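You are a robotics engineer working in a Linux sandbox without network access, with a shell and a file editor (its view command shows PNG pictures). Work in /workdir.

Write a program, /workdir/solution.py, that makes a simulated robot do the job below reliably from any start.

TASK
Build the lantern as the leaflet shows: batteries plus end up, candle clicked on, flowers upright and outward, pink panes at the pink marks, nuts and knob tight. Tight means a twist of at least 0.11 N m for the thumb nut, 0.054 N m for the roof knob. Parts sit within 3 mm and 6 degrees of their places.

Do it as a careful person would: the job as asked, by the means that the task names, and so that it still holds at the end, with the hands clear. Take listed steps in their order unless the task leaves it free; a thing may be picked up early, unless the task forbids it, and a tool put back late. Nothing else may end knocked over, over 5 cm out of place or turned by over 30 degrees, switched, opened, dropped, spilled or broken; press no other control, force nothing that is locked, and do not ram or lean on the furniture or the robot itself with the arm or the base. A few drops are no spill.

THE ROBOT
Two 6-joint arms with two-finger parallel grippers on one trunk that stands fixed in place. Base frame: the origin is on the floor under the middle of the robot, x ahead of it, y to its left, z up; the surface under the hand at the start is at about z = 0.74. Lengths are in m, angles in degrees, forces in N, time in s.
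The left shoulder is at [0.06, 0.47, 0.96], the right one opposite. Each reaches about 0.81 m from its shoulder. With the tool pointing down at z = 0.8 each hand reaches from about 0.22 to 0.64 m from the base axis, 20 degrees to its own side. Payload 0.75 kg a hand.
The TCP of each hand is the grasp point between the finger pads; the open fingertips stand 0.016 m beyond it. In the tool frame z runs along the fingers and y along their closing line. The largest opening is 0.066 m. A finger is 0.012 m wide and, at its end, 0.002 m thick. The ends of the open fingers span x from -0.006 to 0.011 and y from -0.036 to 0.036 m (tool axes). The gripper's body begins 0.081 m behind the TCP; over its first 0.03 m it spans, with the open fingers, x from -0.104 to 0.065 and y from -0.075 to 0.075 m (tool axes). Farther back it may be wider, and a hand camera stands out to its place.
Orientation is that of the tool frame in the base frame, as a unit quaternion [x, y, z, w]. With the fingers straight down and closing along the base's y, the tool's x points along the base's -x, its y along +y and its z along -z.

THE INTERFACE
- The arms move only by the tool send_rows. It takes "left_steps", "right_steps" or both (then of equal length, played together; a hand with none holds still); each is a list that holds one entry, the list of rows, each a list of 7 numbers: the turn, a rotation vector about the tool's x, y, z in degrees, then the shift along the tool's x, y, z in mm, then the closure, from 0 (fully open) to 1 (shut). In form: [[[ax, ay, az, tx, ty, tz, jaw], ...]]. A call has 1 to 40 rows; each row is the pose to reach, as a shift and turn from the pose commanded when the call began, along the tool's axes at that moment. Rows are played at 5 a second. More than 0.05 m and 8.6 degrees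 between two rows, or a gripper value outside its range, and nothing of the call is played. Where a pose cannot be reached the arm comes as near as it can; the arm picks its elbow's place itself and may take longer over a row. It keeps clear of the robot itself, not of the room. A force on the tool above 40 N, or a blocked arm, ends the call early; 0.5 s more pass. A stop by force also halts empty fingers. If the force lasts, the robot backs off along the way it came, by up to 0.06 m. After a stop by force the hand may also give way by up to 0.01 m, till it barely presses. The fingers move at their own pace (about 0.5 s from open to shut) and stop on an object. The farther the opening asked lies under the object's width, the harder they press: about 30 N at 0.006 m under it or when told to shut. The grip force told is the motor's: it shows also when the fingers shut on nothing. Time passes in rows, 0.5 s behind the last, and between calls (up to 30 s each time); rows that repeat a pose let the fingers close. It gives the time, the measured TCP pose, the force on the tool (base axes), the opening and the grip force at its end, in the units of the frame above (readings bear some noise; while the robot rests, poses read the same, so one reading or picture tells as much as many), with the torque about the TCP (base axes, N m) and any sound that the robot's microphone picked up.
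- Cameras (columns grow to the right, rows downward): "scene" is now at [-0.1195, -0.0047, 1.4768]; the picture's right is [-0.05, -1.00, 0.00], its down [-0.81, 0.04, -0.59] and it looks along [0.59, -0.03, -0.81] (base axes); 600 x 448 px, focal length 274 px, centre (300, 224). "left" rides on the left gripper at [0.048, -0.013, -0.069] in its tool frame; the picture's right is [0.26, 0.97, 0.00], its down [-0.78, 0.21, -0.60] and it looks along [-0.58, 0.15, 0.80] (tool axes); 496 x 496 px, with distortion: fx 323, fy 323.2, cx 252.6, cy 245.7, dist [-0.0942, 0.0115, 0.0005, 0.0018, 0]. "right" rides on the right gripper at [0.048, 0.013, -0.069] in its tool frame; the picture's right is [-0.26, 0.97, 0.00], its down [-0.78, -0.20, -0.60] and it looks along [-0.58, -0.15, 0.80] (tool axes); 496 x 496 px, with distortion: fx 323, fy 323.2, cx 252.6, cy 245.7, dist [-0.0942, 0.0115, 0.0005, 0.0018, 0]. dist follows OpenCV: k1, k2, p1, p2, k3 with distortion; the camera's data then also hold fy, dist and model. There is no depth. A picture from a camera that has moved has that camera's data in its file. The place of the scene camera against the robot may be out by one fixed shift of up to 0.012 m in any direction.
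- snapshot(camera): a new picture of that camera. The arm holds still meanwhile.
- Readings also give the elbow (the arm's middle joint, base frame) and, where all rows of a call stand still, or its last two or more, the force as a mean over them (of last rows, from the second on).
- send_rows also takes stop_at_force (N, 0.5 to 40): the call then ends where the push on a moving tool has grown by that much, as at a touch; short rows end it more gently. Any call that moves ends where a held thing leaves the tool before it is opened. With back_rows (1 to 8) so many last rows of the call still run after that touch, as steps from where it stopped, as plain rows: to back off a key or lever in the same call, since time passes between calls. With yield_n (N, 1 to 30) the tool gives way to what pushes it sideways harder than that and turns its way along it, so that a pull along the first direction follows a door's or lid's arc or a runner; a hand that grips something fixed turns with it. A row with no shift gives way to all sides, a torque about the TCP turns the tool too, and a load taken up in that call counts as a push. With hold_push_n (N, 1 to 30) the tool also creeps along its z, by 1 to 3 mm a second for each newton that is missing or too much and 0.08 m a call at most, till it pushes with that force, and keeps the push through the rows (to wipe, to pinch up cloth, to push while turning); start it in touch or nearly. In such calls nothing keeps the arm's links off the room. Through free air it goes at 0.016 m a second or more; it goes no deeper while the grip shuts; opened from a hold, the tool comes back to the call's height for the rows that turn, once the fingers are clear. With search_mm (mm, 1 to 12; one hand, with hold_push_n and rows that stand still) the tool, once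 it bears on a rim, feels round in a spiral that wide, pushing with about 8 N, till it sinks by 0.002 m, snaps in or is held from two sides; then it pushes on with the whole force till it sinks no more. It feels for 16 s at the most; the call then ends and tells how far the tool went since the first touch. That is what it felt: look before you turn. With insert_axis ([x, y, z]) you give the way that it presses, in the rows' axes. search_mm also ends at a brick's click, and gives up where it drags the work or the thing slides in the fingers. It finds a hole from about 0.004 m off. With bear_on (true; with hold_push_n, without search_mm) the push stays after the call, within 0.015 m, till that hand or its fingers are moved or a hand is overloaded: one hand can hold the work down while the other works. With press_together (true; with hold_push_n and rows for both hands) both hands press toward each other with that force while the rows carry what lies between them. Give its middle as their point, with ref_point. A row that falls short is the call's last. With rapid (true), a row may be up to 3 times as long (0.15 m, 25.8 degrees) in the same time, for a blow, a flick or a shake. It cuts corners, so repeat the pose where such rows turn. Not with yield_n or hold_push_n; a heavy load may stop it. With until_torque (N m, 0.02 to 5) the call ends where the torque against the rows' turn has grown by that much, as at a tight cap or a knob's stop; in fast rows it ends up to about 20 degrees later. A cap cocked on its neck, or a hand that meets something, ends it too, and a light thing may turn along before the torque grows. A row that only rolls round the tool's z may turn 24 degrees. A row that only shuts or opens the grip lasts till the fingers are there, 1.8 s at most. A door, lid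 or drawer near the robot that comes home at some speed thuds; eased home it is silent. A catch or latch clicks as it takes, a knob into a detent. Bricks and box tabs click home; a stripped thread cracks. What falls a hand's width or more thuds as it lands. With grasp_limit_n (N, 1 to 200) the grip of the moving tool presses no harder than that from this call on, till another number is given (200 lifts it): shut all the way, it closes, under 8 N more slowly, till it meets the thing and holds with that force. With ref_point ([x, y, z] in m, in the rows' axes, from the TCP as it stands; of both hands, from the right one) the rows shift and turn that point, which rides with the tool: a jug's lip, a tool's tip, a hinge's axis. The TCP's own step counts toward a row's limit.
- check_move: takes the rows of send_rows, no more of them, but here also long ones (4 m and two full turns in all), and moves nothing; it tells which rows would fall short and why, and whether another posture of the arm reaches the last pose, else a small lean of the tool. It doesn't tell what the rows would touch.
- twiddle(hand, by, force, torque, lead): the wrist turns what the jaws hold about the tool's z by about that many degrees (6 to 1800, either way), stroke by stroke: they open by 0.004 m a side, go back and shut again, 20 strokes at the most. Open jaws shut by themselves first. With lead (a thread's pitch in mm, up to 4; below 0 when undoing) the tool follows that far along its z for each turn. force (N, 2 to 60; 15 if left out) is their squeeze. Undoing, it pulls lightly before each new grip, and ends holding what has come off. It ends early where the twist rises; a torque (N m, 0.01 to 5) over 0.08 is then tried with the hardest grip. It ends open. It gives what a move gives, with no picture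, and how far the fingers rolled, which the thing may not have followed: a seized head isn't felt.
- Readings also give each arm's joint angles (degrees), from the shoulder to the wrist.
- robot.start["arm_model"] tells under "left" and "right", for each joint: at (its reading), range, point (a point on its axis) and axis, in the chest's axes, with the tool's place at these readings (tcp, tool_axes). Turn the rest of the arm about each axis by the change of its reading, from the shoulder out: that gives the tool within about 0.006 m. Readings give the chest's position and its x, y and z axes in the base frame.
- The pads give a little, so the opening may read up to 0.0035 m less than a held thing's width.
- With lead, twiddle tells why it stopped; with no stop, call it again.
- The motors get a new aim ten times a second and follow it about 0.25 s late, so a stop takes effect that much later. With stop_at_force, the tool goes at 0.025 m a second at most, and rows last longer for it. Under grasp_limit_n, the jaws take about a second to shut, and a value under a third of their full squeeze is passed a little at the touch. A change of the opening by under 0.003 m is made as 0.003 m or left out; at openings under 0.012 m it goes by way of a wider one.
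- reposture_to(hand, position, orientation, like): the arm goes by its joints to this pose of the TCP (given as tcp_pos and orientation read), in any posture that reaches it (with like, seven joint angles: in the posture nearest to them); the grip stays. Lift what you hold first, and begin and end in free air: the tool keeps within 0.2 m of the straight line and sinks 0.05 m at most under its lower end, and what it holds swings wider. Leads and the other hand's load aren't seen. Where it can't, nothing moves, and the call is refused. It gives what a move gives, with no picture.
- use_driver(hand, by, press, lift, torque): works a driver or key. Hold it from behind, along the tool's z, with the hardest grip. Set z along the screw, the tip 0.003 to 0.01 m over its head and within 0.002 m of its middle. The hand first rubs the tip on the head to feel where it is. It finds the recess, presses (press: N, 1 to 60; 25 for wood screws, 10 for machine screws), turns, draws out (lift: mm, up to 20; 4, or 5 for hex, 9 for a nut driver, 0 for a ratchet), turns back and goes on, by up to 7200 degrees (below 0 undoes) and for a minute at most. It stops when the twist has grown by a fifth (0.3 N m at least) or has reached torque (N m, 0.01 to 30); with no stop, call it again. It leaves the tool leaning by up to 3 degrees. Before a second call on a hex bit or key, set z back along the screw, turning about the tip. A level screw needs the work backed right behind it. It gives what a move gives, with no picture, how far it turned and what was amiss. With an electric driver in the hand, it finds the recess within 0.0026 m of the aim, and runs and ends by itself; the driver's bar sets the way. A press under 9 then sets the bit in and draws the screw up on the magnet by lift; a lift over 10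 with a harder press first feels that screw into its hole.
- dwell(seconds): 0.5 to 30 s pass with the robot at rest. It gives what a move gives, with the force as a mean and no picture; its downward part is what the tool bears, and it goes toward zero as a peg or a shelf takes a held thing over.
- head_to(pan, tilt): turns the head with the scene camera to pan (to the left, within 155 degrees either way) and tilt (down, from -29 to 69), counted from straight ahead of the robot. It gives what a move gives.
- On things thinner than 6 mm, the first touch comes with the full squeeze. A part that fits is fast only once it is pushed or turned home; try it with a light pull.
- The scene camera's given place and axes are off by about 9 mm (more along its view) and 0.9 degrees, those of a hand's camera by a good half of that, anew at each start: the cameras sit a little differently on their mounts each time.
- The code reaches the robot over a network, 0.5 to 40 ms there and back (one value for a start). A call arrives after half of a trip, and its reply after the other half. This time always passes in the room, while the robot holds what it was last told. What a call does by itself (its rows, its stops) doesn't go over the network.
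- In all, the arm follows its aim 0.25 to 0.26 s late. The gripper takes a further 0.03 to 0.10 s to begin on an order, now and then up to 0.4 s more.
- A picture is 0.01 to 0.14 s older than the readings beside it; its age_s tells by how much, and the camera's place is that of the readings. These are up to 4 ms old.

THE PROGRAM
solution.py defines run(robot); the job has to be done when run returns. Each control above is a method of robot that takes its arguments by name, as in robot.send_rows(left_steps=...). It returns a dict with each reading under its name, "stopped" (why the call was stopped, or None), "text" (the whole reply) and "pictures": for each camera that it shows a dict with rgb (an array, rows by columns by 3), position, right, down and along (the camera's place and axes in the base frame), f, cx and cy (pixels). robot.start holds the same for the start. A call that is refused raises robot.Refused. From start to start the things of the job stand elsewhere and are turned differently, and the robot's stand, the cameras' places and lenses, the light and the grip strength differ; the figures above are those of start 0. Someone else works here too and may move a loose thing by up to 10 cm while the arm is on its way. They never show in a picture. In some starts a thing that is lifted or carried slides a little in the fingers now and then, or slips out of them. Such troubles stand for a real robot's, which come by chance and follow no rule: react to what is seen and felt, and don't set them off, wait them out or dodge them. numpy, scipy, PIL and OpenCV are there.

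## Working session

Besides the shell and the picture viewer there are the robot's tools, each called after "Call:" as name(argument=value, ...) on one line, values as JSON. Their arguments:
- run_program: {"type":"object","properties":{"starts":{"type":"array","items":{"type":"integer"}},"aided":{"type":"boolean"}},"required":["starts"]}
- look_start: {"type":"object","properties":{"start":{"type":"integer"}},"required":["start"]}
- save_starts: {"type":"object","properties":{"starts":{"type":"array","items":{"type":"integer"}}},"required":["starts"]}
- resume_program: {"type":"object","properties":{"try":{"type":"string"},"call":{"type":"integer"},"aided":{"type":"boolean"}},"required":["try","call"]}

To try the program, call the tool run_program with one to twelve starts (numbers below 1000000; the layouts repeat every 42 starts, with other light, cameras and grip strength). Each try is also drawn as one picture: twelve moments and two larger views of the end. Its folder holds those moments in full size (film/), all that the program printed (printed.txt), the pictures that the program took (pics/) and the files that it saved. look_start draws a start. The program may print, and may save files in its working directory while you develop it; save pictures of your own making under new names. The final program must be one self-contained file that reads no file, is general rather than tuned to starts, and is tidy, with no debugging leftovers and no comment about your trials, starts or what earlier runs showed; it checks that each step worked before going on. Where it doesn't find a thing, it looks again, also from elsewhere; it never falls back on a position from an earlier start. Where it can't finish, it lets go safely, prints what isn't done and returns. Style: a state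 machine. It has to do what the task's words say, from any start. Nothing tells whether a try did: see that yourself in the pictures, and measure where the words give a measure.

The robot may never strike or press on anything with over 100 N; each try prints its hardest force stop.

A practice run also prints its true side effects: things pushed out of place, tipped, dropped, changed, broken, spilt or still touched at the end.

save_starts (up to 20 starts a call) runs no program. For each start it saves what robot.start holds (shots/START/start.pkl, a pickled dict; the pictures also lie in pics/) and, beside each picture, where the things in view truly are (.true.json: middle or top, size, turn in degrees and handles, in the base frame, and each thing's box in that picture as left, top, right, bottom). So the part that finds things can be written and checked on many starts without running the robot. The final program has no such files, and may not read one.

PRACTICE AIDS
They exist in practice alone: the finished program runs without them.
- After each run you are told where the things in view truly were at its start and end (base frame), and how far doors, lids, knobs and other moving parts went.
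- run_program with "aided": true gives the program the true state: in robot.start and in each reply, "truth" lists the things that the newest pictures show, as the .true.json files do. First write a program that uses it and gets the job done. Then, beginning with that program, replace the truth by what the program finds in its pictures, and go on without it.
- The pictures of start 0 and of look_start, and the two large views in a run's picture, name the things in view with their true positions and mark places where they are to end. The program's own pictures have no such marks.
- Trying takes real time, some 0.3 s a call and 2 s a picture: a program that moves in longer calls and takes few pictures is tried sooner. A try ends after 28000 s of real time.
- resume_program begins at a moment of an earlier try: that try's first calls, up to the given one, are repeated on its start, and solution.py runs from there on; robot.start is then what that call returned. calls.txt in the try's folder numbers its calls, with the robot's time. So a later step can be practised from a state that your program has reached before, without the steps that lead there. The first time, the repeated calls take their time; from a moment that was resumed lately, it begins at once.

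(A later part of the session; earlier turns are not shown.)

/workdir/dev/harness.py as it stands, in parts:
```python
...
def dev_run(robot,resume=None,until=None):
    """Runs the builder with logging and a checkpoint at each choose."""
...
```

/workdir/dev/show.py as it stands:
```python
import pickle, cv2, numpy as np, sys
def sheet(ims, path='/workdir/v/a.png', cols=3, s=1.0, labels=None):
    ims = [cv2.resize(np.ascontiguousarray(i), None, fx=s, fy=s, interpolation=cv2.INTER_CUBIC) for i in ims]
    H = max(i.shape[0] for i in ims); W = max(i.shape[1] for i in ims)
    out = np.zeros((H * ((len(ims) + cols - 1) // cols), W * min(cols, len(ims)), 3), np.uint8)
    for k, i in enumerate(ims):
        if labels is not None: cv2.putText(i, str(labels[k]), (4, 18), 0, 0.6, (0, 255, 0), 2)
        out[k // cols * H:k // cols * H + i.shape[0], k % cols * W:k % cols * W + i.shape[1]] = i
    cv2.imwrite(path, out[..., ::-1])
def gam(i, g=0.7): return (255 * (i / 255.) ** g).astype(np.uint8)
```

```bash
cd /workdir/src; cat s70_skills.py
```

```text
from s60_plan import *


# ---------------------------------------------------------------- handling parts

def swept(arm, opening, tools):
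    """The room that an arm needs along some poses of its tool, as things."""
    forearms = arm.cal.forearm(arm.cal.joints(np.array(tools)[::2]))
    return [(gripper_shape(arm.hand, opening), T) for T in tools] + [(FOREARM_SHAPE, T) for T in forearms]


class Skills:
    """Picking, passing on and putting down parts, each checked by the readings and the cameras."""

    def __init__(self, cell, eyes, planner):
        self.cell, self.eyes, self.planner = cell, eyes, planner

    def approach(self, stance, tool):
        """Brings the open hand from where it waits round the part."""
        arm, near = stance.arm, shifted(tool, 14 * stance.way)
        arm.way_out = stance.opening, 45 * stance.way
        if arm.glide(near, 6.0, free=True):
            raise Trouble("the hand was stopped on its way to a part")
        tool_aim = shifted(tool, arm.settle(near, PAD, 1.5, 3.0, 2) * 0.5)
        arm.glide(tool_aim, 3.0)
        for _ in range(3):
            miss = arm.miss(tool, PAD)
            if length(miss) < 2:
                break
            tool_aim = shifted(tool_aim, -0.7 * np.clip(miss, -4, 4))
            arm.glide(tool_aim, 3.0, rest=0)
        note("  approach miss", arm.miss(tool, PAD))

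    def grasp(self, part, stance, T):
        """Shuts the hand on a part that is at T."""
        arm = stance.arm
        arm.shut()
        note("  gap", arm.gap, "of", stance.width)
        if not -5 < arm.gap - stance.width < 3 or arm.gap < 0.3:
            raise Trouble(f"missed the {part.kind.name}")
        grip, nominal = inverse(arm.tool) @ T, inverse(stance.tool) @ stance.part_pose
        pinch = apply(inverse(nominal), PAD)
        R = turn_onto(grip[:3, :3] @ nominal[1, :3], np.array([0, 1.0, 0])) @ grip[:3, :3]
        arm.held, arm.width, arm.grip = part, stance.width, pose(apply(grip, pinch) * (1, 0, 1) - R @ pinch, R)
        arm.way_out = stance.opening, 32 * UP

    def withdraw(self, arm):
        """Takes a hand out of a tight place, opened first unless it holds a part."""
        if arm.way_out:
            (opening, shift), arm.way_out = arm.way_out, None
            if not arm.held:
                arm.open_to(opening)
            arm.glide(shifted(arm.cal.tool(arm.aim), shift), 5.5, free=True)

    def feel(self, arm, pictures=()):
        """Finds how the held part sits in the fingers, by the hand's own camera and any other pictures; returns whether it did."""
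        pictures = [self.eyes.look(arm), *[p for p in pictures if p]]
        prior = arm.tool @ arm.grip
        J = lever(prior[:3, 3] - apply(arm.tool, PAD)) @ turned(arm.tool[:3, :3])
        best = None
        for slide, swing, keep in ((2, 4, 3), (6, 12, 8)):
            if not best or min([best.share, *best.shares]) < 0.48:
                match = self.eyes.measure(arm.held, pictures, prior, J @ spread((slide, 0.6, slide), (1.5, swing, 1.5)) @ J.T, keep)
                best = match if not best or match.share > best.share + 0.04 else best
        note("  in hand", best.shares, show(np.linalg.solve(J, offset(best.pose, prior))), "wide" * (best is match and slide > 2), [{k[0]: v and int(100 * v) for k, v in p.shares.items()} for p in pictures], show(offset(self.cell.base.pose, np.eye(4)))[[0, 1, 5]])
        if best.share > 0.35:
            arm.grip = inverse(arm.tool) @ best.pose
        return best.share > 0.35

    def pick(self, part, stance, lift, trusted):
        """Takes a part and lifts it straight up; unless its place is trusted, the hand's camera must see it there first."""
        arm, cell = stance.arm, self.cell
        arm.open_to(stance.opening)
        cell.go(arm, arm.cal.joints(shifted(stance.tool, 45 * stance.way)))
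        match = self.eyes.measure(part, [self.eyes.look(arm)], stance.part_pose, spread((1.5, 1.5, 0.5), (1, 1, 1.5)))
        note("  before grasp", match.share, match.count, show(offset(match.pose, stance.part_pose)))
        if match.share < 0.35 and not trusted:
            return False
        part.pose = match.pose if match.share > 0.45 else stance.part_pose
        self.approach(stance, part.pose @ inverse(stance.part_pose) @ stance.tool)
        self.grasp(part, stance, part.pose)
        arm.way_out = stance.opening, lift * UP
        self.withdraw(arm)
        self.feel(arm)
        return True

    def hand_over(self, part, q, stance):
        cell, taker = self.cell, stance.arm
        giver = taker.partner
        cell.park(taker)
        cell.go(giver, q)
        grip = inverse(stance.part_pose) @ stance.tool
        taker.open_to(stance.opening)
        cell.go(taker, taker.cal.joints(giver.tool @ giver.grip @ grip @ pose((0, 0, -50))))
        self.feel(giver, [self.eyes.look(taker)])
        self.approach(stance, giver.tool @ giver.grip @ grip)
        self.grasp(part, stance, giver.tool @ giver.grip)
        giver.held, giver.way_out, taker.way_out = None, (giver.width + 12, -50 * giver.tool[:3, 2]), None
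        self.withdraw(giver)
        self.feel(taker, [self.eyes.look(giver)])

    def set_down(self, stance):
        """Stands the held part on a free place."""
        arm, T = stance.arm, stance.part_pose
        self.cell.go(arm, arm.cal.joints(shifted(stance.tool, 30 * UP)))
        self.feel(arm)
        arm.way_out = stance.opening, 32 * UP
        self.align(arm, T, np.zeros(3), [6])
        arm.glide(shifted(T, -4 * UP) @ inverse(arm.grip), 2.0)
        self.release(stance).pose = T

    def present(self, goal, stance, above):
        """Brings the held part over its seat and the other camera beside it; returns that camera's picture, or None."""
        cell, arm = self.cell, stance.arm
        top = goal.drop + goal.rise
        cell.go(arm, arm.cal.joints(above(top)))
        mouth = goal.pose[:3, 3] + goal.depth * UP
        rim = apply(shifted(goal.pose, goal.depth * UP), np.vstack([goal.kind.foot, goal.kind.foot + 14 * UP]))
        way = [above(h) for h in np.linspace(top, goal.drop - 4, 4)]
        way.append(shifted(way[-1], 45 * stance.way))
        postures, reserved = arm.cal.joints(np.array(way)), swept(arm, stance.opening, way)
        side = self.eyes.watch(arm.partner, mouth - 0.2 * (mouth[2] - 60) * UP, np.vstack([rim, self.eyes.base_marks()]), 30,
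                               [(mouth - arm.cal.camera(arm.q)[:3, 3]) * (1, 1, 0)], [arm.held], reserved=reserved)
        if side and arm.reaches(postures):
            return side
        cell.park(arm.partner)
        return None

    def seek(self, arm, target, point, aside, sunk=3.0, weights=np.diag([1, 1, 0])):
        """Lowers a point of the held part into the mouth that it has reached at target(0), dragging it over the rim if need be."""
        for drag in range(3):
            arm.glide(shifted(target(aside), -(sunk + 3) * UP) @ inverse(arm.grip), 1.0 if drag else 2.0)
            miss = apply(arm.tool @ arm.grip, point) - apply(target(0 * aside), point)
            note("  entered", miss)
            if miss[2] < -sunk:
                return aside
            miss = weights @ miss
            aside = aside - unit(miss) * (length(miss) + 1.0)
        return None

    def align(self, arm, T, point, heights):
        """Comes down over the pose T by stages, centring a point of the held part; returns the correction needed."""
        aside = np.zeros(3)
        for h in heights:
            tool = shifted(T, h * UP) @ inverse(arm.grip)
            arm.glide(shifted(tool, 0.5 * aside), 3.0, free=not aside.any())
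            aside = arm.settle(tool, apply(arm.grip, point), 0.8 if h == heights[-1] else 1.3, 3.0, correction=0.5 * aside) * (1, 1, 0)
            note("  hover miss", arm.miss(tool, apply(arm.grip, point)), aside)
        return aside

    def enter(self, arm, goal, mouth):
        aside = self.align(arm, mouth, np.zeros(3), [4])
        return self.seek(arm, lambda d: shifted(mouth, d), np.zeros(3), aside, min(3.0, goal.depth / 2, goal.depth - goal.drop)) is not None

    def enter_grooves(self, arm, mouth, side):
        """A pane goes in with one corner first, is pushed to the bottom of that groove, and then gets the other corner in."""
        first, second = np.array([0, -side * 43.5, 0]), np.array([0, side * 43.5, 0])
        normal, along = mouth[:3, 0], side * mouth[:3, 1]
        weights = np.outer(normal, normal) + 0.3 * np.outer(along, along)
        leaning = shifted(mouth @ pose(first, rot_x(side * 6 * DEG)) @ pose(-first), 1.5 * along)
        aside = self.align(arm, leaning, first, [16, 4])
        aside = self.seek(arm, lambda d: shifted(leaning, d), first, aside, 3.0, weights)
        if aside is None:
            return False
        arm.glide(shifted(leaning, aside - 4 * along - 6 * UP) @ inverse(arm.grip), 1.5)
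        level = shifted(mouth @ pose(second, rot_x(side * 2 * DEG)) @ pose(-second), aside - 2 * along)

        def swung(d):
            return shifted(level @ pose(first, rot_z(-side * (d @ normal) / 87)) @ pose(-first), (d @ along) * along)

        return self.seek(arm, swung, second, np.zeros(3), 3.0, weights) is not None

    def enter_thread(self, arm, goal, mouth, cameras):
        """The knob hardly sinks as it catches its thread, but from then on the roof comes along when it is lifted a little."""
        self.enter(arm, goal, mouth)
        arm.relax()
        roof, down, start = goal.parent, arm.cal.tool(arm.aim), arm.tool[2, 3]

        def height():
            return self.eyes.measure(roof, [self.eyes.look(a) for a in cameras], roof.pose, spread((1, 1, 2.5), 1.5)).pose[2, 3]

        before = height()
        for rise in np.arange(2, 12, 1.5):
            if arm.tool[2, 3] - start < 2.2:
                arm.glide(shifted(down, rise * UP), 1.5)
        note("  lift test", arm.tool[2, 3] - start, height() - before)
        caught = height() - before > 1.0
        arm.glide(shifted(down, -3 * UP), 1.5)
        return caught

    def place(self, part, goal, stance):
        """Brings the held part into its seat, as deep as the fingers may go."""
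        eyes, arm = self.eyes, stance.arm
        variant = inverse(shifted(goal.pose, goal.drop * UP)) @ stance.part_pose

        def above(h):
            return shifted(goal.pose @ variant, h * UP) @ inverse(arm.grip)

        side = self.present(goal, stance, above)
        for attempt in range(6):
            if not self.feel(arm, [side]) and not attempt:
                note("  UNSURE IN HAND")
            arm.way_out = stance.opening, (goal.rise + 6) * UP
            mouth = above(goal.depth) @ arm.grip
            if goal.kind is KNOB:
                entered = self.enter_thread(arm, goal, mouth, [arm.partner, arm] if side else [arm])
            else:
                entered = self.enter_grooves(arm, mouth, (-1) ** attempt) if goal.kind in PANES else self.enter(arm, goal, mouth)
            eyes.disturb(1.0)
            if entered and goal.kind in PANES:
                arm.glide(above(goal.depth - 14), 2.0)
                self.feel(arm, [side and eyes.look(arm.partner)])
                entered = apply(arm.tool @ arm.grip, goal.kind.foot)[:, 2].max() < mouth[2, 3] - 4
            if entered:
                break
            arm.glide(above(goal.drop + goal.rise - 4), 4.0)
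            arm.way_out = None
            side = side and eyes.look(arm.partner)
        else:
            raise Trouble(f"the {part.kind.name} does not go in")
        if goal.drop - 4 < goal.depth - 6:
            arm.glide(above(goal.drop - 4), 5.0)
        note("  down", arm.miss(above(0), arm.grip[:3, 3]))
        eyes.disturb()

    def click(self, arm):
        """Presses the held part straight down, harder and harder, until it is heard to snap home."""
        arm.heard = ""
        point, q = (arm.tool @ arm.grip)[:3, 3], arm.q.copy()
        arm.aim = q
        for force in (8, 14, 20, 25, 30, 35, 40):
            arm.play([q] * 2, strain=arm.strain(point, force))
            note("  press", force, (arm.tool @ arm.grip)[:3, 3] - point, arm.force)
            if "snap" in arm.heard:
                break
        self.eyes.disturb(3.0)
        return "snap" in arm.heard

    def release(self, stance):
        """Lets go of the held part where it is, and returns it."""
        arm, part = stance.arm, stance.arm.held
        arm.relax()
        part.pose, arm.held, arm.way_out = arm.tool @ arm.grip, None, (stance.opening, 45 * stance.way)
        self.withdraw(arm)
        return part

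    def gauge(self, part, goal, arms):
        """Finds a nut or knob on its thread; returns how high it stands over its seat."""
        self.eyes.disturb(1.5)
        pictures = [self.eyes.look(arm) for arm in arms]
        prior = pose(np.r_[goal.pose[:2, 3], part.pose[2, 3]])
        match = self.eyes.measure(part, pictures, prior, spread((1.0, 1.0, 1.5), 1))
        if match.share < 0.3:
            raise Trouble(f"the {part.kind.name} is not to be seen on its thread")
        part.pose = pose(match.pose[:3, 3])
        return part.pose[2, 3] - goal.pose[2, 3]

    def swing(self, arm, postures, press=0.0):
        """Turns the hand through postures, pressing down with a force."""
        if arm.play(postures, strain=arm.strain(apply(arm.tool, PAD), press)):
            raise Trouble("the turning hand was stopped")

    def regrip(self, stroke, centre, start, end, force):
        """Swings the open hand back from one share of the stroke to another and grips with the force."""
        arm = stroke.arm
        arm.open_to(stroke.width + 11)
        self.swing(arm, stroke.postures(centre + 0.5 * UP, start, end))
        if force:
            arm.shut(force)
            if abs(arm.gap - stroke.width) > 4:
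                raise Trouble("the turning hand missed its grip")

    def run_down(self, part, goal, stroke, cameras):
        """Turns a nut or knob with a light grip, stroke by stroke, until it sits on its seat and sinks no more."""
        arm, strokes = stroke.arm, int(np.ceil(250 * DEG / stroke.angle))
        heights = [self.gauge(part, goal, cameras)]
        while len(heights) < 3 or heights[-3] - heights[-1] > 0.45:
            home = -self.cell.base.pose[:3, 3]
            for _ in range(strokes):
                self.regrip(stroke, part.pose[:3, 3], 1, 0, 12)
                self.swing(arm, stroke.postures(part.pose[:3, 3] + 0.5 * UP + 0.1 * home / max(1, length(home) / 8), 0, 1, 1.5))
            arm.open_to(stroke.width + 11)
            heights.append(self.gauge(part, goal, cameras))
            note("  height", heights[-1], part.pose[:2, 3] - goal.pose[:2, 3], show(offset(self.cell.base.pose, np.eye(4)))[[0, 1, 5]])
        if heights[-1] > 1.5:
            raise Trouble(f"the {part.kind.name} does not run down its thread")

    def twists(self, stroke, centre, shares, press=0.0):
        """Turns on step by step; returns the twist after each, as the mean of what the last joint and the whole arm feel."""
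        arm, found = stroke.arm, []
        for start, end in zip(shares, shares[1:]):
            if not found or found[-1] < 0.4:
                self.swing(arm, stroke.postures(centre, start, end)[1:], press)
                about_axis = arm.torque + np.cross(arm.tool[:3, 3] - centre, arm.force) / 1000
                found.append((arm.torque @ arm.tool[:3, 2] / arm.tool[2, 2] + about_axis[2]) / 2)
        if press:
            self.swing(arm, [arm.aim])
        return np.array(found), shares[len(found)]

    def tighten(self, part, goal, stroke, cameras):
        """Turns with the hardest grip, in small steps, until the twist has been well over what is needed.

        The roof lies loose in the frame, so the knob is pressed down to keep the roof from turning along.
        """
        needed, press = (0.054, 13.0) if part.kind is KNOB else (0.11, 0.0)
        arm, best = stroke.arm, 0.0
        shares = 0.5 + np.arange(-5, 6) * min(0.1, 4.4 * DEG / stroke.angle)
        self.regrip(stroke, part.pose[:3, 3], 1, shares[0], 0)
        idle, share = self.twists(stroke, part.pose[:3, 3], shares[::2])
        for n in range(6):
            self.regrip(stroke, part.pose[:3, 3], share, shares[0], 200)
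            twists, share = self.twists(stroke, part.pose[:3, 3], shares, press)
            twists = np.r_[0, twists - np.median(idle)]
            best = max(best, np.minimum(twists[1:], twists[:-1]).max())
            arm.open_to(stroke.width + 11)
            height = self.gauge(part, goal, cameras)
            note("  twist", twists, "idle", idle, "height", height, show(offset(self.cell.base.pose, np.eye(4)))[[0, 1, 5]])
            if n and best > needed + 0.05:
                break
        if best < needed or height > 1.5:
            raise Trouble(f"the {part.kind.name} does not get tight")

    def screw(self, part, goal):
        """Runs a nut or knob down its thread and tightens it, while the other hand's camera watches."""
        cell = self.cell
        strokes = [stroke for arm in cell.arms for stroke in self.planner.strokes(arm, part, goal.pose[:3, 3])[:1]]
        if not strokes:
            raise Trouble(f"found no way to turn the {part.kind.name}")
        stroke = min(strokes, key=lambda stroke: stroke.cost)
        arm, centre = stroke.arm, part.pose[:3, 3]
        note("  stroke", arm.hand, stroke.first / DEG, stroke.angle / DEG, angle_between(stroke.grip[:3, 2], -UP) / DEG)
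        tool = stroke.tools(centre)[-1]
        arm.open_to(stroke.width + 11)
        cell.go(arm, arm.cal.joints(shifted(tool, 14 * UP - 12 * tool[:3, 2])))
        marks = np.vstack([apply(part.pose, ring(0, 0, 6, 11, 8)), self.eyes.base_marks()])
        side = self.eyes.watch(arm.partner, centre - 30 * UP, marks, 15, seen_through=[part], reserved=swept(arm, 40, stroke.tools(centre)[::2]))
        if not side or not arm.reaches(stroke.postures(centre, 1, 0)):
            cell.park(arm.partner)
            side = None
        cameras = [arm.partner, arm] if side else [arm]
        self.gauge(part, goal, cameras)
        arm.way_out = stroke.width + 11, 26 * UP
        arm.glide(stroke.tools(part.pose[:3, 3])[-1], 3.0, free=True)
        self.run_down(part, goal, stroke, cameras)
        self.tighten(part, goal, stroke, cameras)
        self.withdraw(arm)
```

```bash
cd /workdir; cat src/s80_job.py dev/harness.py dev/plantest.py
```

```text
from s70_skills import *


# ---------------------------------------------------------------- the job, as a state machine

def leaflet_steps(cell):
    """The goals in the leaflet's order; of like parts, those farthest from the robot come first."""
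    base, (holder,), (frame,), (roof,) = cell.base, cell.loose(HOLDER), cell.loose(FRAME), cell.loose(ROOF)
    sides = [pose(R=rot_z(k * np.pi / 2)) @ pose((-50, 0, DECK)) for k in range(4)]
    return ([Goal(HOLDER, base, pose((0, 0, POCKET)), 6)]
            + [Goal(BATTERY, holder, pose((0, y, 9.4)), 36.4, drop=24) for y in (-BORE, BORE)]
            + [Goal(CANDLE, holder, pose((0, 0, 9.3)), 50)]
            + [Goal(POST, base, pose((x, y, POCKET)), ROD_TOP - POCKET) for x, y in RODS]
            + [Goal(PANES[k % 2], base, sides[k], 114, drop=12, hover=28) for k in (2, 1, 3, 0)]
            + [Goal(FRAME, base, pose((0, 0, POCKET + 120)), 17)]
            + [Goal(NUT, base, pose((x, y, POCKET + 126)), 11.2, drop=7, play=11) for x, y in RODS]
            + [Goal(ROOF, frame, pose((0, 0, 0.4)), 5.6)]
            + [Goal(KNOB, roof, pose((0, 0, 46.4)), 7.6, drop=6.4, play=11)])


class Builder:
    """Each state is a method that does one step, checks it, and returns the next state; a Trouble leads to recover."""

    def __init__(self, robot):
        self.cell = Cell(robot)
        self.eyes, self.planner = Eyes(self.cell), Planner(self.cell)
        self.finder, self.skills = Finder(self.cell, self.eyes), Skills(self.cell, self.eyes, self.planner)
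        self.goals = leaflet_steps(self.cell)
        self.part = self.move = self.last_seen = None
        self.pictures, self.passed_over = [], []
        self.troubles = self.regrips = 0
        self.ready = self.trusted = False

    def run(self, state):
        while state:
            note(f"[{self.cell.robot.n}]", state.__name__, self.part.kind.name if self.part else "")
            try:
                state = state()
            except Exception as trouble:
                if not isinstance(trouble, Trouble): import traceback; traceback.print_exc(file=sys.stdout)
                self.troubles += 1
                print(f"Trouble: {trouble}")
                state = None if state == self.give_up else self.recover if self.troubles < 10 else self.give_up
        print("Not done: " + ", ".join(goal.kind.name for goal in self.goals) if self.goals else "The lantern is built.")

    @property
    def goal(self):
        return self.goals[0]

    def locate_kit(self):
        """With the arms out of the way, the scene camera shows where the kit and the leaflet are."""
        cell = self.cell
        for arm in cell.arms:
            arm.repose(cell.rest_posture(arm))
        for pan, tilt in ((0, 48), (-12, 55), (12, 42), (0, 62)):
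            cell.arms[0].call("head_to", pan=pan, tilt=tilt)
            picture = cell.snapshot("scene")
            kit, found = find_kit(picture)
            if found:
                cell.lay_out(kit, find_leaflet(picture))
                return self.calibrate
        print("The kit is not to be seen.")
        return self.give_up

    def calibrate(self):
        """Each hand's camera looks at the base from several sides, which tells where that arm truly is."""
        cell, eyes, target = self.cell, self.eyes, np.array([-30, 0, 30.0])
        cell.expect_anything(True)
        for arm in cell.arms:
            cell.park(arm.partner)
            lines = []
            for elevation in (70, 50, 40, 60, 75, 45, 65):
                picture = eyes.looks[arm.hand] < 3 and eyes.watch(arm, target, eyes.base_marks(), elevation, lines[-2:], distances=(280, 320))
                if picture:
                    note("  cal", arm.hand, picture.shares)
                    lines.append(target - picture.camera[:3, 3])
                    self.pictures += [picture.cut()] * (eyes.looks[arm.hand] > 0)
            if eyes.looks[arm.hand] < 3:
                raise Trouble(f"the {arm.hand} camera does not make out the base")
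        self.ready = True
        return self.search

    def search(self):
        """Looks for all parts whose place is unknown."""
        cell = self.cell
        cell.expect_anything(True)
        self.finder.search(cell.lost(), self.last_seen, self.pictures)
        cell.expect_anything(False)
        self.pictures, self.last_seen = [], None
        return self.choose

    def choose(self):
        """Picks out the part for the next goal: the easiest to take, unless that one has given trouble."""
        if not self.goals:
            return self.finish
        parts = [part for part in self.cell.loose(self.goal.kind) if part.pose is not None]
        if not parts:
            raise Trouble(f"found no {self.goal.kind.name}")
        self.part = min(parts, key=lambda part: 4 * self.passed_over.count(part) + self.planner.effort(part)) if parts[1:] else parts[0]
        return self.inspect

    def inspect(self):
        before = self.part.middle
        pictures = self.finder.inspect(self.part)
        if self.part.pose is None:
            self.pictures, self.last_seen = pictures, before
            raise Trouble(f"the {self.part.kind.name} is not where it was")
        self.trusted = self.trusted and length(self.part.middle - before) < 2.5
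        return self.plan

    def plan(self):
        self.regrips += 1
        if self.regrips > 12:
            self.regrips = 0
            raise Trouble(f"gets no fit grip on the {self.part.kind.name}")
        name, self.move = self.planner.first_step(self.part, self.goal, self.lift())
        note("  chain", self.planner.chain[0], self.planner.chain[1][0], self.move.arm.hand if name != "hand_over" else "")
        return getattr(self, name)

    def lift(self):
        """How far the part has to rise to be free; one that is stuck in its seat has farther to go."""
        away = self.part.pose[:3, 3] - self.goal.pose[:3, 3]
        return max(30.0, self.goal.depth + 10 - away[2]) if length(away[:2]) < 10 else 30.0

    def pick(self):
        self.trusted = not self.skills.pick(self.part, self.move, self.lift() + 2, self.trusted)
        return self.inspect if self.trusted else self.plan

    def hand_over(self):
        self.skills.hand_over(self.part, *self.move)
        return self.plan

    def set_down(self):
        self.skills.set_down(self.move)
        return self.inspect

    def place(self):
        self.skills.place(self.part, self.goal, self.move)
        if self.part.kind is CANDLE and not self.skills.click(self.move.arm):
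            raise Trouble("the candle does not click on")
        self.skills.release(self.move)
        return self.verify

    def verify(self):
        """Checks that the part is in its seat, or on its thread."""
        part, goal = self.part, self.goal
        threaded = part.kind in (NUT, KNOB)
        part.pose = self.finder.check_seat(part, goal.pose, 6.0 * threaded)
        if part.pose is None:
            self.last_seen = goal.pose[:3, 3]
            raise Trouble(f"the {part.kind.name} is not in its place")
        miss = offset(part.pose, goal.pose)
        note("  seated", show(miss), "base", show(offset(self.cell.base.pose, np.eye(4)))[[0, 1, 5]])
        if length(miss[:2]) > 2.6 or miss[2] > (8.5 if threaded else 2.6) or length(miss[3:]) > (12 if threaded else 5) * DEG:
            raise Trouble(f"the {part.kind.name} is not seated")
        part.built = True
        return self.screw if threaded else self.advance

    def screw(self):
        self.skills.screw(self.part, self.goal)
        return self.advance

    def advance(self):
        self.goals.pop(0)
        self.part, self.passed_over, self.troubles, self.regrips = None, [], 0, 0
        return self.choose

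    def recover(self):
        """Frees the hands, and goes on from what they hold and what is known."""
        cell, part, fell_in = self.cell, self.part, False
        for arm in cell.arms:
            arm.relax()
            if arm.held and arm.empty:
                self.last_seen = apply(arm.tool @ arm.grip, part.kind.middle)
                fell_in = length((self.last_seen - self.goal.pose[:3, 3])[:2]) < 25
                arm.held = part.pose = None
            self.skills.withdraw(arm)
        if not self.ready:
            return self.calibrate if len(cell.fixed) > 2 else self.locate_kit
        if cell.holder(part):
            self.skills.feel(cell.holder(part))
            return self.plan
        if part and part.built:
            part.built = False
            return self.verify
        self.passed_over.append(part)
        return self.verify if fell_in else self.search if self.last_seen is not None or not self.known() else self.choose

    def known(self):
        return any(part.pose is not None for part in self.cell.loose(self.goal.kind))

    def give_up(self):
        """Puts down what is held, and clears the hands."""
        for arm in self.cell.arms:
            if arm.held and arm.empty:
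                arm.held = None
            self.skills.withdraw(arm)
            if arm.held:
                self.skills.set_down(self.planner.put_away(arm))
        return self.finish

    def finish(self):
        for arm in self.cell.arms:
            self.cell.park(arm)


def run(robot):
    builder = Builder(robot)
    builder.run(builder.locate_kit)
import sys; sys.path.insert(0,'/workdir/src')
from s80_job import *
import pickle,time
np.set_printoptions(precision=2,suppress=True,linewidth=200)
KINDS={'battery holder':HOLDER,'battery':BATTERY,'corner post':POST,'pink flower pane':PANES[0],'blue flower pane':PANES[1],'top frame':FRAME,'lantern roof':ROOF,'candle':CANDLE,'thumb nut':NUT,'roof knob':KNOB}
def kit_of(truth):
    fr=[t for t in truth if t['name']=='top frame'][0]['centre']; return np.array([fr[0]*1e3+90,fr[1]*1e3-300,751.])
def true_pose(t,kit):
    R=rot_z(t['yaw']*DEG+np.pi/2)
    if t['tilt']>60: R=R@rot_y(np.pi/2)
    return pose(np.array(t['centre'])*1e3-kit-R[:,2]*t['size'][2]*500,R)
def P(t,kit): return Part(KINDS[t['name']],true_pose(t,kit))
from show import sheet,gam
def overlay(p,C,group,hide=(),s=2,col=(255,0,0),im=None,g=0.65,rad=12):
    if im is None: im=cv2.resize(gam(p.rgb,g),None,fx=s,fy=s,interpolation=cv2.INTER_CUBIC)
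    for shape,T in group:
        Pts,D=Fit([(p,C,list(hide))],[(shape,np.eye(4))]).visible(T,3000)[0]
        for u in p.project(apply(inverse(C)@T,Pts)): cv2.circle(im,tuple(np.int32((u*s+(s-1)/2)*16)),rad,col,-1,16,4)
    return im
import json
def shot(n):
    st=pickle.load(open(f'/workdir/shots/{n}/start.pkl','rb')); T={}
    for c in('scene','left','right'):
        for t in json.load(open(f'/workdir/shots/{n}/pics/000_{c}.true.json'))['things']: T[t['name'],tuple(t['centre'])]=t
    return st,list(T.values())
class Rb: pass
class Proxy:
    """Counts and logs the calls."""
    def __init__(s,robot,n=0): s.r,s.n,s.start,s.Refused,s.truth,s.log=robot,n,robot.start,robot.Refused,{},[]
    def __getattr__(s,name):
        f=getattr(s.r,name)
        def g(**k):
            r=f(**k); s.n+=1
            if r.get('truth'): s.truth=r['truth']
            if name=='check_move':
                if 'short' in r['text']: print('   ?? call',s.n,r['text'][:10],r['text'][r['text'].find('(row'):][:90])
            elif name!='snapshot':
                s.log.append((s.n,name,{a:b for a,b in r.items() if a not in('pictures','truth')},k))
                if r.get('stopped'): print('   !! call',s.n,'stopped:',r['stopped'])
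                for l in r['text'].split('\n'):
                    if 'out of reach' in l or 'sound' in l.lower() or 'heard' in l.lower(): print('   !! call',s.n,l)
            return r
        return g
class Keep(pickle.Pickler):
    def persistent_id(s,o):
        if isinstance(o,Proxy): return 'robot'
        for n,k in KINDS.items():
            if o is k: return 'k'+n
            if o is k.shape: return 's'+n
        if o is BASE: return 'B'
        if o is BASE.shape: return 'b'
        if isinstance(o,dict) and 'pictures' in o: return 'reply'
def save_state(name,obj):
    with open(name,'wb') as f: Keep(f).dump(obj)
def load_state(name,robot):
    class U(pickle.Unpickler):
        def persistent_load(s,i): return robot if i=='robot' else BASE if i=='B' else BASE.shape if i=='b' else {} if i=='reply' else KINDS[i[1:]] if i[0]=='k' else KINDS[i[1:]].shape
    return U(open(name,'rb')).load()
COUNT=[0]
def dump_fit(pictures,T,part,tag,n):
    """Saves crops of the pictures with the fitted outline."""
    ims=[]
    for p in pictures:
        Q=apply(inverse(p.camera),apply(T,part.kind.middle)); uv=p.project(Q); r=min(260,max(35,length(part.shape.skin-part.kind.middle).max()*1.3)*p.focal[0]/max(Q[2],20)); px=400; s=px/(2*r)
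        uv=np.clip(uv,min(r,248),max(496-r,248)) if p.size[0]>400 else uv
        M=np.array([[s,0,px/2-s*uv[0]],[0,s,px/2-s*uv[1]]]); im=cv2.warpAffine(gam(p.rgb,.6),M,(px,px),flags=cv2.INTER_CUBIC)
        Pts,D=Fit([(p,p.camera,p.hands)],[(part.shape,np.eye(4))]).visible(T,500)[0]
        for u in p.project(apply(inverse(p.camera)@T,Pts)): cv2.circle(im,tuple(np.int32((M@[*u,1])*16)),12,(255,0,0),-1,16,4)
        cv2.putText(im,f'c{n} {tag}',(4,16),0,.5,(0,255,0),1); ims.append(im)
    if ims: cv2.imwrite(f'fit{n:04d}_{COUNT[0]:03d}.jpg',np.hstack(ims)[...,::-1]); COUNT[0]+=1
def instrument():
    """Saves the state before every look, and an overlay of every fit."""
    look,measure=Eyes.look,Eyes.measure
    def look2(self,arm,picture=None):
        picture=picture or self.cell.snapshot(arm.hand)
        d=dict(rgb=cv2.imencode('.png',picture.rgb)[1],f=picture.focal[0],fy=picture.focal[1],cx=picture.centre[0],cy=picture.centre[1],dist=picture.dist,position=picture.told[:3,3]/1000,right=picture.told[:3,0],down=picture.told[:3,1],along=picture.told[:3,2])
        save_state(f'look{self.cell.robot.n:04d}{arm.hand[0]}.pkl',(self,arm,d))
        return look(self,arm,picture)
    def measure2(self,part,pictures,*a,**k):
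        m=measure(self,part,pictures,*a,**k); dump_fit(pictures,m.pose,part,f'{m.share:.2f}',self.cell.robot.n); return m
    Eyes.look,Eyes.measure=look2,measure2
    identify=Finder.identify
    def identify2(self,kinds,point,pictures,without=(),hints=()):
        s=identify(self,kinds,point,pictures,without,hints)
        if s: dump_fit([v[0] for v in self.views(point,s.kind.radius,pictures,without)],s.pose,Part(s.kind,s.pose),f'id {s.edges:.2f} {s.colour:.2f}',self.cell.robot.n)
        return s
    Finder.identify=identify2
import glob
def rundir(r): return sorted(glob.glob(f'/workdir/runs/{r}*'))[-1]
def load_look(run,n):
    eyes,arm,d=load_state(glob.glob(f'{rundir(run)}/look{n:04d}?.pkl')[0],None); d['rgb']=cv2.imdecode(d['rgb'],1); return eyes,arm,Picture(d)
def fitdims(make,x,views,T,cov,steps=(.7,.3,.15),slack=(0.3,0)):
    x=np.array(x,float); vs=[(p,p.camera,getattr(p,'hide',[])) for p in views]; T0=T
    def score(x,T):
        m=Fit(vs,[(make(*x),np.eye(4))],slack).refine(T,T0,cov,(2,1.6,1.6)); return m.share,m.pose,m.shares
    T=Fit(vs,[(make(*x),np.eye(4))],slack).solve(T,cov,8).pose
    best,T,sh=score(x,T)
    for st in steps:
        for rep in range(3):
            better=False
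            for i in range(len(x)):
                for d in(st,-st,2*st,-2*st):
                    y=x.copy(); y[i]+=d; s,T2,s2=score(y,T)
                    if s>best+1e-4: best,x,T,sh=s,y,T2,s2; better=True; break
            if not better: break
    print('dims',x.round(2),'share',sh,'pose',T[:3,3],T[:3,2]); return x,T
def crops(views,shape,T,half,px=500,g=.7,mid=(0,0,8),dots=True):
    ims=[]
    for p in views:
        Q=apply(inverse(p.camera),apply(T,mid)); uv=p.project(Q); r=half*p.focal[0]/Q[2]; s=px/2/r
        M=np.array([[s,0,px/2-s*uv[0]],[0,s,px/2-s*uv[1]]]); im=cv2.warpAffine(gam(p.rgb,g),M,(px,px),flags=cv2.INTER_CUBIC)
        Pts,D=Fit([(p,p.camera,getattr(p,'hide',[]))],[(shape,np.eye(4))]).visible(T,3000)[0]
        for u in p.project(apply(inverse(p.camera)@T,Pts)) if dots else (): cv2.circle(im,tuple(np.int32((M@[*u,1])*16)),14,(255,0,0),-1,16,4)
        ims.append(im)
    return ims
SURV=[0,1,2,3,7,11,16,22,27,33,38,41]
def survey(n,run='036'):
    d=pickle.load(open(f'/workdir/runs/{run}_start{n}/survey.pkl','rb')); rb=Rb(); rb.start=d['start']
    cell=Cell(rb); sc=Picture(d['scene']); find_kit(sc); cell.lay_out(d['kit'],find_leaflet(sc)); return d,cell,Eyes(cell)
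def set_view(cell,o):
    for a,q,g in zip(cell.arms,o['q'],o['gap']): a.q,a.aim,a.gap=q,q,g
    data=dict(o['data']); data['rgb']=cv2.imdecode(data['rgb'],1)
    return cell.arms[HANDS.index(o['hand'])],Picture(data)
def surv(n):
    d,cell,eyes,pics=load_state(f'/workdir/v/surv{n}.pkl',None); out=[]
    for o,C,hands,shares,mat in pics:
        arm,p=set_view(cell,o); p.camera,p.hands,p.shares,p.mat=C,hands,shares,mat; out.append(p.cut())
    for a in cell.arms: a.q=a.aim=cell.rest_posture(a)
    kit=kit_of(d['truth']); return d,cell,eyes,out,[P(t,kit) for t in d['truth'] if t['name'] in KINDS]

def dev_run(robot,resume=None,until=None):
    """Runs the builder with logging and a checkpoint at each choose."""
    robot=Proxy(robot,resume[1] if resume else 0); instrument(); t0=time.time()
    b=load_state(f'{rundir(resume[0])}/ck{resume[1]}.pkl',robot) if resume else Builder(robot)
    for name in ('choose','plan','screw','verify','search'):
        def wrapped(self,f=getattr(Builder,name),name=name):
            self.resume_at=name; save_state(f'ck{robot.n}.pkl',self)
            if name=='choose':
                note('  time',int(time.time()-t0),'cpu',int(time.process_time()))
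                if until is not None and 19-len(self.goals)>=until: return self.finish
            return f(self)
        wrapped.__name__=name; setattr(Builder,name,wrapped)
    try: b.run(getattr(b,b.resume_at) if resume else b.locate_kit)
    finally: pickle.dump(robot.log,open('log.pkl','wb'))
    import resource; print('calls',robot.n,'time',int(time.time()-t0),'cpu',int(time.process_time()),'MB',resource.getrusage(0).ru_maxrss//1024,'goals left',len(b.goals))
from harness import *
import s80_job
def layout(n):
    st,T=shot(n); rb=Rb(); rb.start=st; b=Builder(rb); cell=b.cell; kit=kit_of(T); sc=Picture(st['pictures']['scene']); find_kit(sc)
    cell.lay_out(pose(kit),find_leaflet(sc))
    for a in cell.arms: a.q=a.aim=cell.rest_posture(a)
    for t in T:
        k=KINDS[t['name']]; p=next((p for p in cell.lost() if p.kind is k),None)
        if p:
            p.pose=true_pose(t,kit); c=np.array(t['centre'])*1e3-kit
            if 3<t['tilt']<60:
                h=np.pi if c[0]<-195 else 0 if c[0]>125 else np.sign(c[1])*np.pi/2; R=rot_z(h)@rot_y(t['tilt']*DEG)@rot_z(-h)@p.pose[:3,:3]; p.pose=pose(c-R[:,2]*t['size'][2]*500,R)
    return b
if __name__=='__main__':
  for n in map(int,sys.argv[1:]):
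    b=layout(n); cell=b.cell; out=[]; t0=time.time()
    while b.goals:
        g=b.goal
        if b.known():
            b.choose(); t=time.time()
            try: b.planner.first_step(b.part,g,30); c=b.planner.chain; s=f'{c[0]:.1f}{c[1][0][0]}{c[2].arm.hand[0].upper()}'
            except Trouble: s=f'FAIL{b.part.middle.round()}'
            out.append(g.kind.name[-4:]+':'+s+(f'({time.time()-t:.0f}s)' if time.time()-t>3 else '')); p=b.part
        else: p=cell.loose(g.kind)[0]
        p.pose,p.built=g.pose,True; b.advance()
    print(n,' '.join(out),f'{time.time()-t0:.0f}s',flush=True)
```

```bash
cd /workdir; cp solution.py dev/sol_survey.py; cat > solution.py <<'E'
import sys; sys.path.insert(0, '/workdir/dev')
from harness import *
def run(robot):
    dev_run(robot, resume=None, until=4)
E
```

```text
(no output)
```

Call:
run_program(starts=[1,7])

```text
start 1: the program ran to its end; ended at 372 s after 220 calls; force stops 3, the hardest at 45 N; side effects: none; picture: runs/037_start1/film.png
truly, at the start (base frame, m): battery holder middle [0.258, -0.101, 0.765], turned -89.0 degrees; battery middle [0.291, -0.039, 0.776], turned 176.0 degrees; corner post middle [0.545, 0.15, 0.811], turned -90.0 degrees; corner post middle [0.545, 0.21, 0.811], turned -90.0 degrees; corner post middle [0.545, 0.27, 0.811], turned -90.0 degrees; corner post middle [0.545, 0.33, 0.811], turned -90.0 degrees; pink flower pane middle [0.553, -0.18, 0.807], turned -90.0 degrees; blue flower pane middle [0.553, -0.31, 0.807], turned -90.0 degrees; pink flower pane middle [0.483, -0.18, 0.807], turned -90.0 degrees; blue flower pane middle [0.483, -0.31, 0.807], turned -90.0 degrees; top frame middle [0.39, 0.3, 0.768], turned -90.0 degrees; lantern roof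 middle [0.313, 0.142, 0.778], turned -176.0 degrees; candle middle [0.428, -0.239, 0.778], turned -64.0 degrees; thumb nut middle [0.386, -0.107, 0.757], turned -4.0 degrees; thumb nut middle [0.339, -0.163, 0.757], turned 40.0 degrees; thumb nut middle [0.294, -0.258, 0.757], turned 10.0 degrees
truly, at the end (base frame, m): battery holder middle [0.48, 0.0, 0.79], turned -90.0 degrees; battery middle [0.481, -0.009, 0.801], turned -109.0 degrees; corner post middle [0.545, 0.15, 0.811], turned -90.0 degrees; corner post middle [0.545, 0.21, 0.811], turned -90.0 degrees; corner post middle [0.545, 0.27, 0.811], turned -90.0 degrees; corner post middle [0.545, 0.33, 0.811], turned -90.0 degrees; pink flower pane middle [0.553, -0.18, 0.807], turned -90.0 degrees; blue flower pane middle [0.553, -0.31, 0.807], turned -90.0 degrees; pink flower pane middle [0.483, -0.18, 0.807], turned -90.0 degrees; blue flower pane middle [0.483, -0.31, 0.807], turned -90.0 degrees; top frame middle [0.39, 0.3, 0.768], turned -90.0 degrees; lantern roof middle [0.313, 0.142, 0.778], turned -176.0 degrees; candle middle [0.428, -0.239, 0.778], turned -64.0 degrees; thumb nut middle [0.339, -0.163, 0.757], turned 40.0 degrees; thumb nut middle [0.294, -0.258, 0.757], turned 10.0 degrees; thumb nut middle [0.314, -0.328, 0.757], turned -174.0 degrees
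left
[196] place battery
Trouble: the right arm cannot withdraw
[196] recover battery
  in hand [0.11] [-0.76 -0.87  0.29  0.03  0.43 -0.64]  [{'r': None, 'b': None}] [-0.19 -0.15 -0.13]
[199] plan battery
  chain 1.3 place left
[199] place battery
Trouble: the right arm cannot withdraw
[199] recover battery
  in hand [0.18] [-0.77 -1.01  0.38  0.14  1.2   0.67]  [{'r': None, 'b': None}] [-0.19 -0.15 -0.13]
[202] plan battery
  chain 1.3 place left
[202] place battery
Trouble: the right arm cannot withdraw
[202] recover battery
  in hand [0.09] [-0.54 -0.48  1.54 -0.   -0.36 -0.5 ]  [{'r': None, 'b': None}] [-0.19 -0.15 -0.13]
[205] plan battery
  chain 1.3 place left
[205] place battery
Trouble: the right arm cannot withdraw
[205] recover battery
  in hand [0.1] [-0.62 -0.54  1.39  0.   -0.18 -0.32]  [{'r': None, 'b': None}] [-0.19 -0.15 -0.13]
[208] plan battery
  chain 1.3 place left
[208] place battery
Trouble: the right arm cannot withdraw
[208] recover battery
  in hand [0.1] [-1.11 -0.63  1.18  0.   -0.24  0.02]  [{'r': None, 'b': None}] [-0.19 -0.15 -0.13]
[211] plan battery
  chain 1.3 place left
[211] place battery
   !! call 213 stopped: stopped in row 7 (right hand): the force on the tool passed its limit at 40 N (the readings are from after the stop) (hand on the other arm); the commanded pose is now the measured one
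Trouble: the right arm was stopped: stopped in row 7 (right hand): the force on the tool passed its limit at 40 N (the readings are from after the stop) (hand on the other arm); the commanded pose is now the measured one
[213] recover battery
  in hand [0.17] [-1.82 -1.17 -0.58  0.1   1.33  0.63]  [{'r': None, 'b': None}] [-0.19 -0.15 -0.13]
[216] plan battery
  chain 1.3 place left
[216] place battery
   !! call 218 stopped: stopped in row 5 (right hand): the force on the tool passed its limit at 45 N (the readings are from after the stop) (hand on the other arm); the commanded pose is now the measured one
Trouble: the right arm was stopped: stopped in row 5 (right hand): the force on the tool passed its limit at 45 N (the readings are from after the stop) (hand on the other arm); the commanded pose is now the measured one
[218] give_up battery
Trouble: the battery slipped out of the fingers
Not done: battery, candle, corner post, corner post, corner post, corner post, pink pane, blue pane, blue pane, pink pane, top frame, thumb nut, thumb nut, thumb nut, thumb nut, roof, roof knob
calls 220 time 419 cpu 104 MB 166 goals left 17

start 7: the program ran to its end; ended at 223 s after 142 calls; force stops 0; side effects: none; picture: runs/037_start7/film.png
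truly, at the start (base frame, m): battery holder middle [0.422, -0.167, 0.774], turned 137.0 degrees; battery middle [0.498, 0.195, 0.776], turned 55.0 degrees; battery middle [0.263, -0.291, 0.765], turned -14.0 degrees; corner post middle [0.545, 0.15, 0.811], turned -90.0 degrees; corner post middle [0.545, 0.21, 0.811], turned -90.0 degrees; corner post middle [0.545, 0.27, 0.811], turned -90.0 degrees; corner post middle [0.545, 0.33, 0.811], turned -90.0 degrees; pink flower pane middle [0.553, -0.18, 0.807], turned -90.0 degrees; blue flower pane middle [0.553, -0.31, 0.807], turned -90.0 degrees; pink flower pane middle [0.483, -0.18, 0.807], turned -90.0 degrees; blue flower pane middle [0.483, -0.31, 0.807], turned -90.0 degrees; top frame middle [0.39, 0.3, 0.768], turned -90.0 degrees; lantern roof middle [0.385, 0.155, 0.778], turned -90.0 degrees; candle middle [0.405, -0.245, 0.793], turned 90.0 degrees; thumb nut middle [0.251, -0.113, 0.746], turned 43.0 degrees; thumb nut middle [0.28, -0.204, 0.757], turned 27.0 degrees
truly, at the end (base frame, m): battery holder middle [0.335, -0.122, 0.774], turned -90.0 degrees; battery middle [0.498, 0.195, 0.776], turned 55.0 degrees; battery middle [0.263, -0.291, 0.765], turned -14.0 degrees; corner post middle [0.545, 0.15, 0.811], turned -90.0 degrees; corner post middle [0.545, 0.21, 0.811], turned -90.0 degrees; corner post middle [0.545, 0.27, 0.811], turned -90.0 degrees; corner post middle [0.545, 0.33, 0.811], turned -90.0 degrees; pink flower pane middle [0.553, -0.18, 0.807], turned -90.0 degrees; blue flower pane middle [0.553, -0.31, 0.807], turned -90.0 degrees; pink flower pane middle [0.483, -0.18, 0.807], turned -90.0 degrees; blue flower pane middle [0.483, -0.31, 0.807], turned -90.0 degrees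; top frame middle [0.39, 0.3, 0.768], turned -90.0 degrees; lantern roof middle [0.385, 0.155, 0.778], turned -90.0 degrees; candle middle [0.405, -0.245, 0.793], turned 90.0 degrees; thumb nut middle [0.251, -0.113, 0.746], turned 43.0 degrees; thumb nut middle [0.28, -0.204, 0.757], turned 27.0 degrees
ed 6 10 []
[80] choose 
  time 86 cpu 20
[80] inspect battery holder
  seen [ -58. -167.   23.] [('lder', 72, 96, 2, 0), ('lder', 72, 86, 2, 0), ('lder', 72, 86, 2, 0), ('lder', 30, 97, 0, 0)]
[86] plan battery holder
  chain 3.25 place right
[86] pick battery holder
  before grasp 0.68 432 [ 0.11  0.01 -0.01 -0.1   0.05  0.27]
  approach miss [-0.29  1.54  0.49]
  gap 21.3 of 21.8
  in hand [0.61] [-0.45  0.08 -0.07  0.92  0.29 -0.26] wide [{'r': None, 'b': None}] [ 0.06 -0.04  0.04]
[95] plan battery holder
  chain 8.36 set_down right
[95] set_down battery holder
  in hand [0.67] [ 0.07  0.27  0.17  0.15 -0.27 -0.01] wide [{'r': 76, 'b': 67}] [ 0.11 -0.07  0.05]
  hover miss [-0.09 -0.27 -2.14] [0.07 1.32 0.  ]
[105] inspect battery holder
  seen [-145. -125.   23.] [('lder', 75, 78, 2, 0), ('lder', 75, 82, 2, 0), ('lder', 75, 78, 2, 0), ('lder', 75, 82, 2, 0)]
[112] plan battery holder
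  chain 3.16 place right
[112] pick battery holder
  before grasp 0.68 433 [ 0.13  0.3   0.12  0.13  0.13 -0.14]
  approach miss [-0.08 -1.14  0.09]
  gap 21.3 of 21.8
  in hand [0.62] [-0.3   0.16 -0.33  0.15  0.21 -0.17] wide [{'r': 79, 'b': 67}] [0.27 0.01 0.03]
[121] plan battery holder
  chain 3.09 place right
[121] place battery holder
Trouble: no free way for the right arm
[121] recover battery holder
  in hand [0.62] [-0.03 -0.05 -0.26  0.02  0.09  0.01] wide [{'r': 76, 'b': 66}] [0.29 0.01 0.04]
[124] plan battery holder
  chain 3.07 place right
[124] place battery holder
Trouble: no free way for the right arm
[124] recover battery holder
  in hand [0.62] [ 0.03  0.14  0.09 -0.02  0.01 -0.08] wide [{'r': 77, 'b': 67}] [ 0.31 -0.    0.03]
[127] plan battery holder
  chain 3.15 place right
[127] place battery holder
Trouble: no free way for the right arm
[127] recover battery holder
  in hand [0.62] [-0.11 -0.13 -0.23  0.03 -0.02 -0.01] wide [{'r': 73, 'b': 68}] [ 0.33 -0.01  0.03]
[130] plan battery holder
  chain 3.09 place right
[130] place battery holder
Trouble: no free way for the right arm
[130] give_up battery holder
  in hand [0.63] [ 0.04  0.13  0.13 -0.05  0.04  0.14] wide [{'r': 79, 'b': 64}] [ 0.34 -0.03  0.03]
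  hover miss [-0.37 -0.15  0.69] [-0.9  -0.15  0.  ]
[140] finish battery holder
Not done: battery holder, battery, battery, candle, corner post, corner post, corner post, corner post, pink pane, blue pane, blue pane, pink pane, top frame, thumb nut, thumb nut, thumb nut, thumb nut, roof, roof knob
calls 142 time 223 cpu 41 MB 154 goals left 19
```

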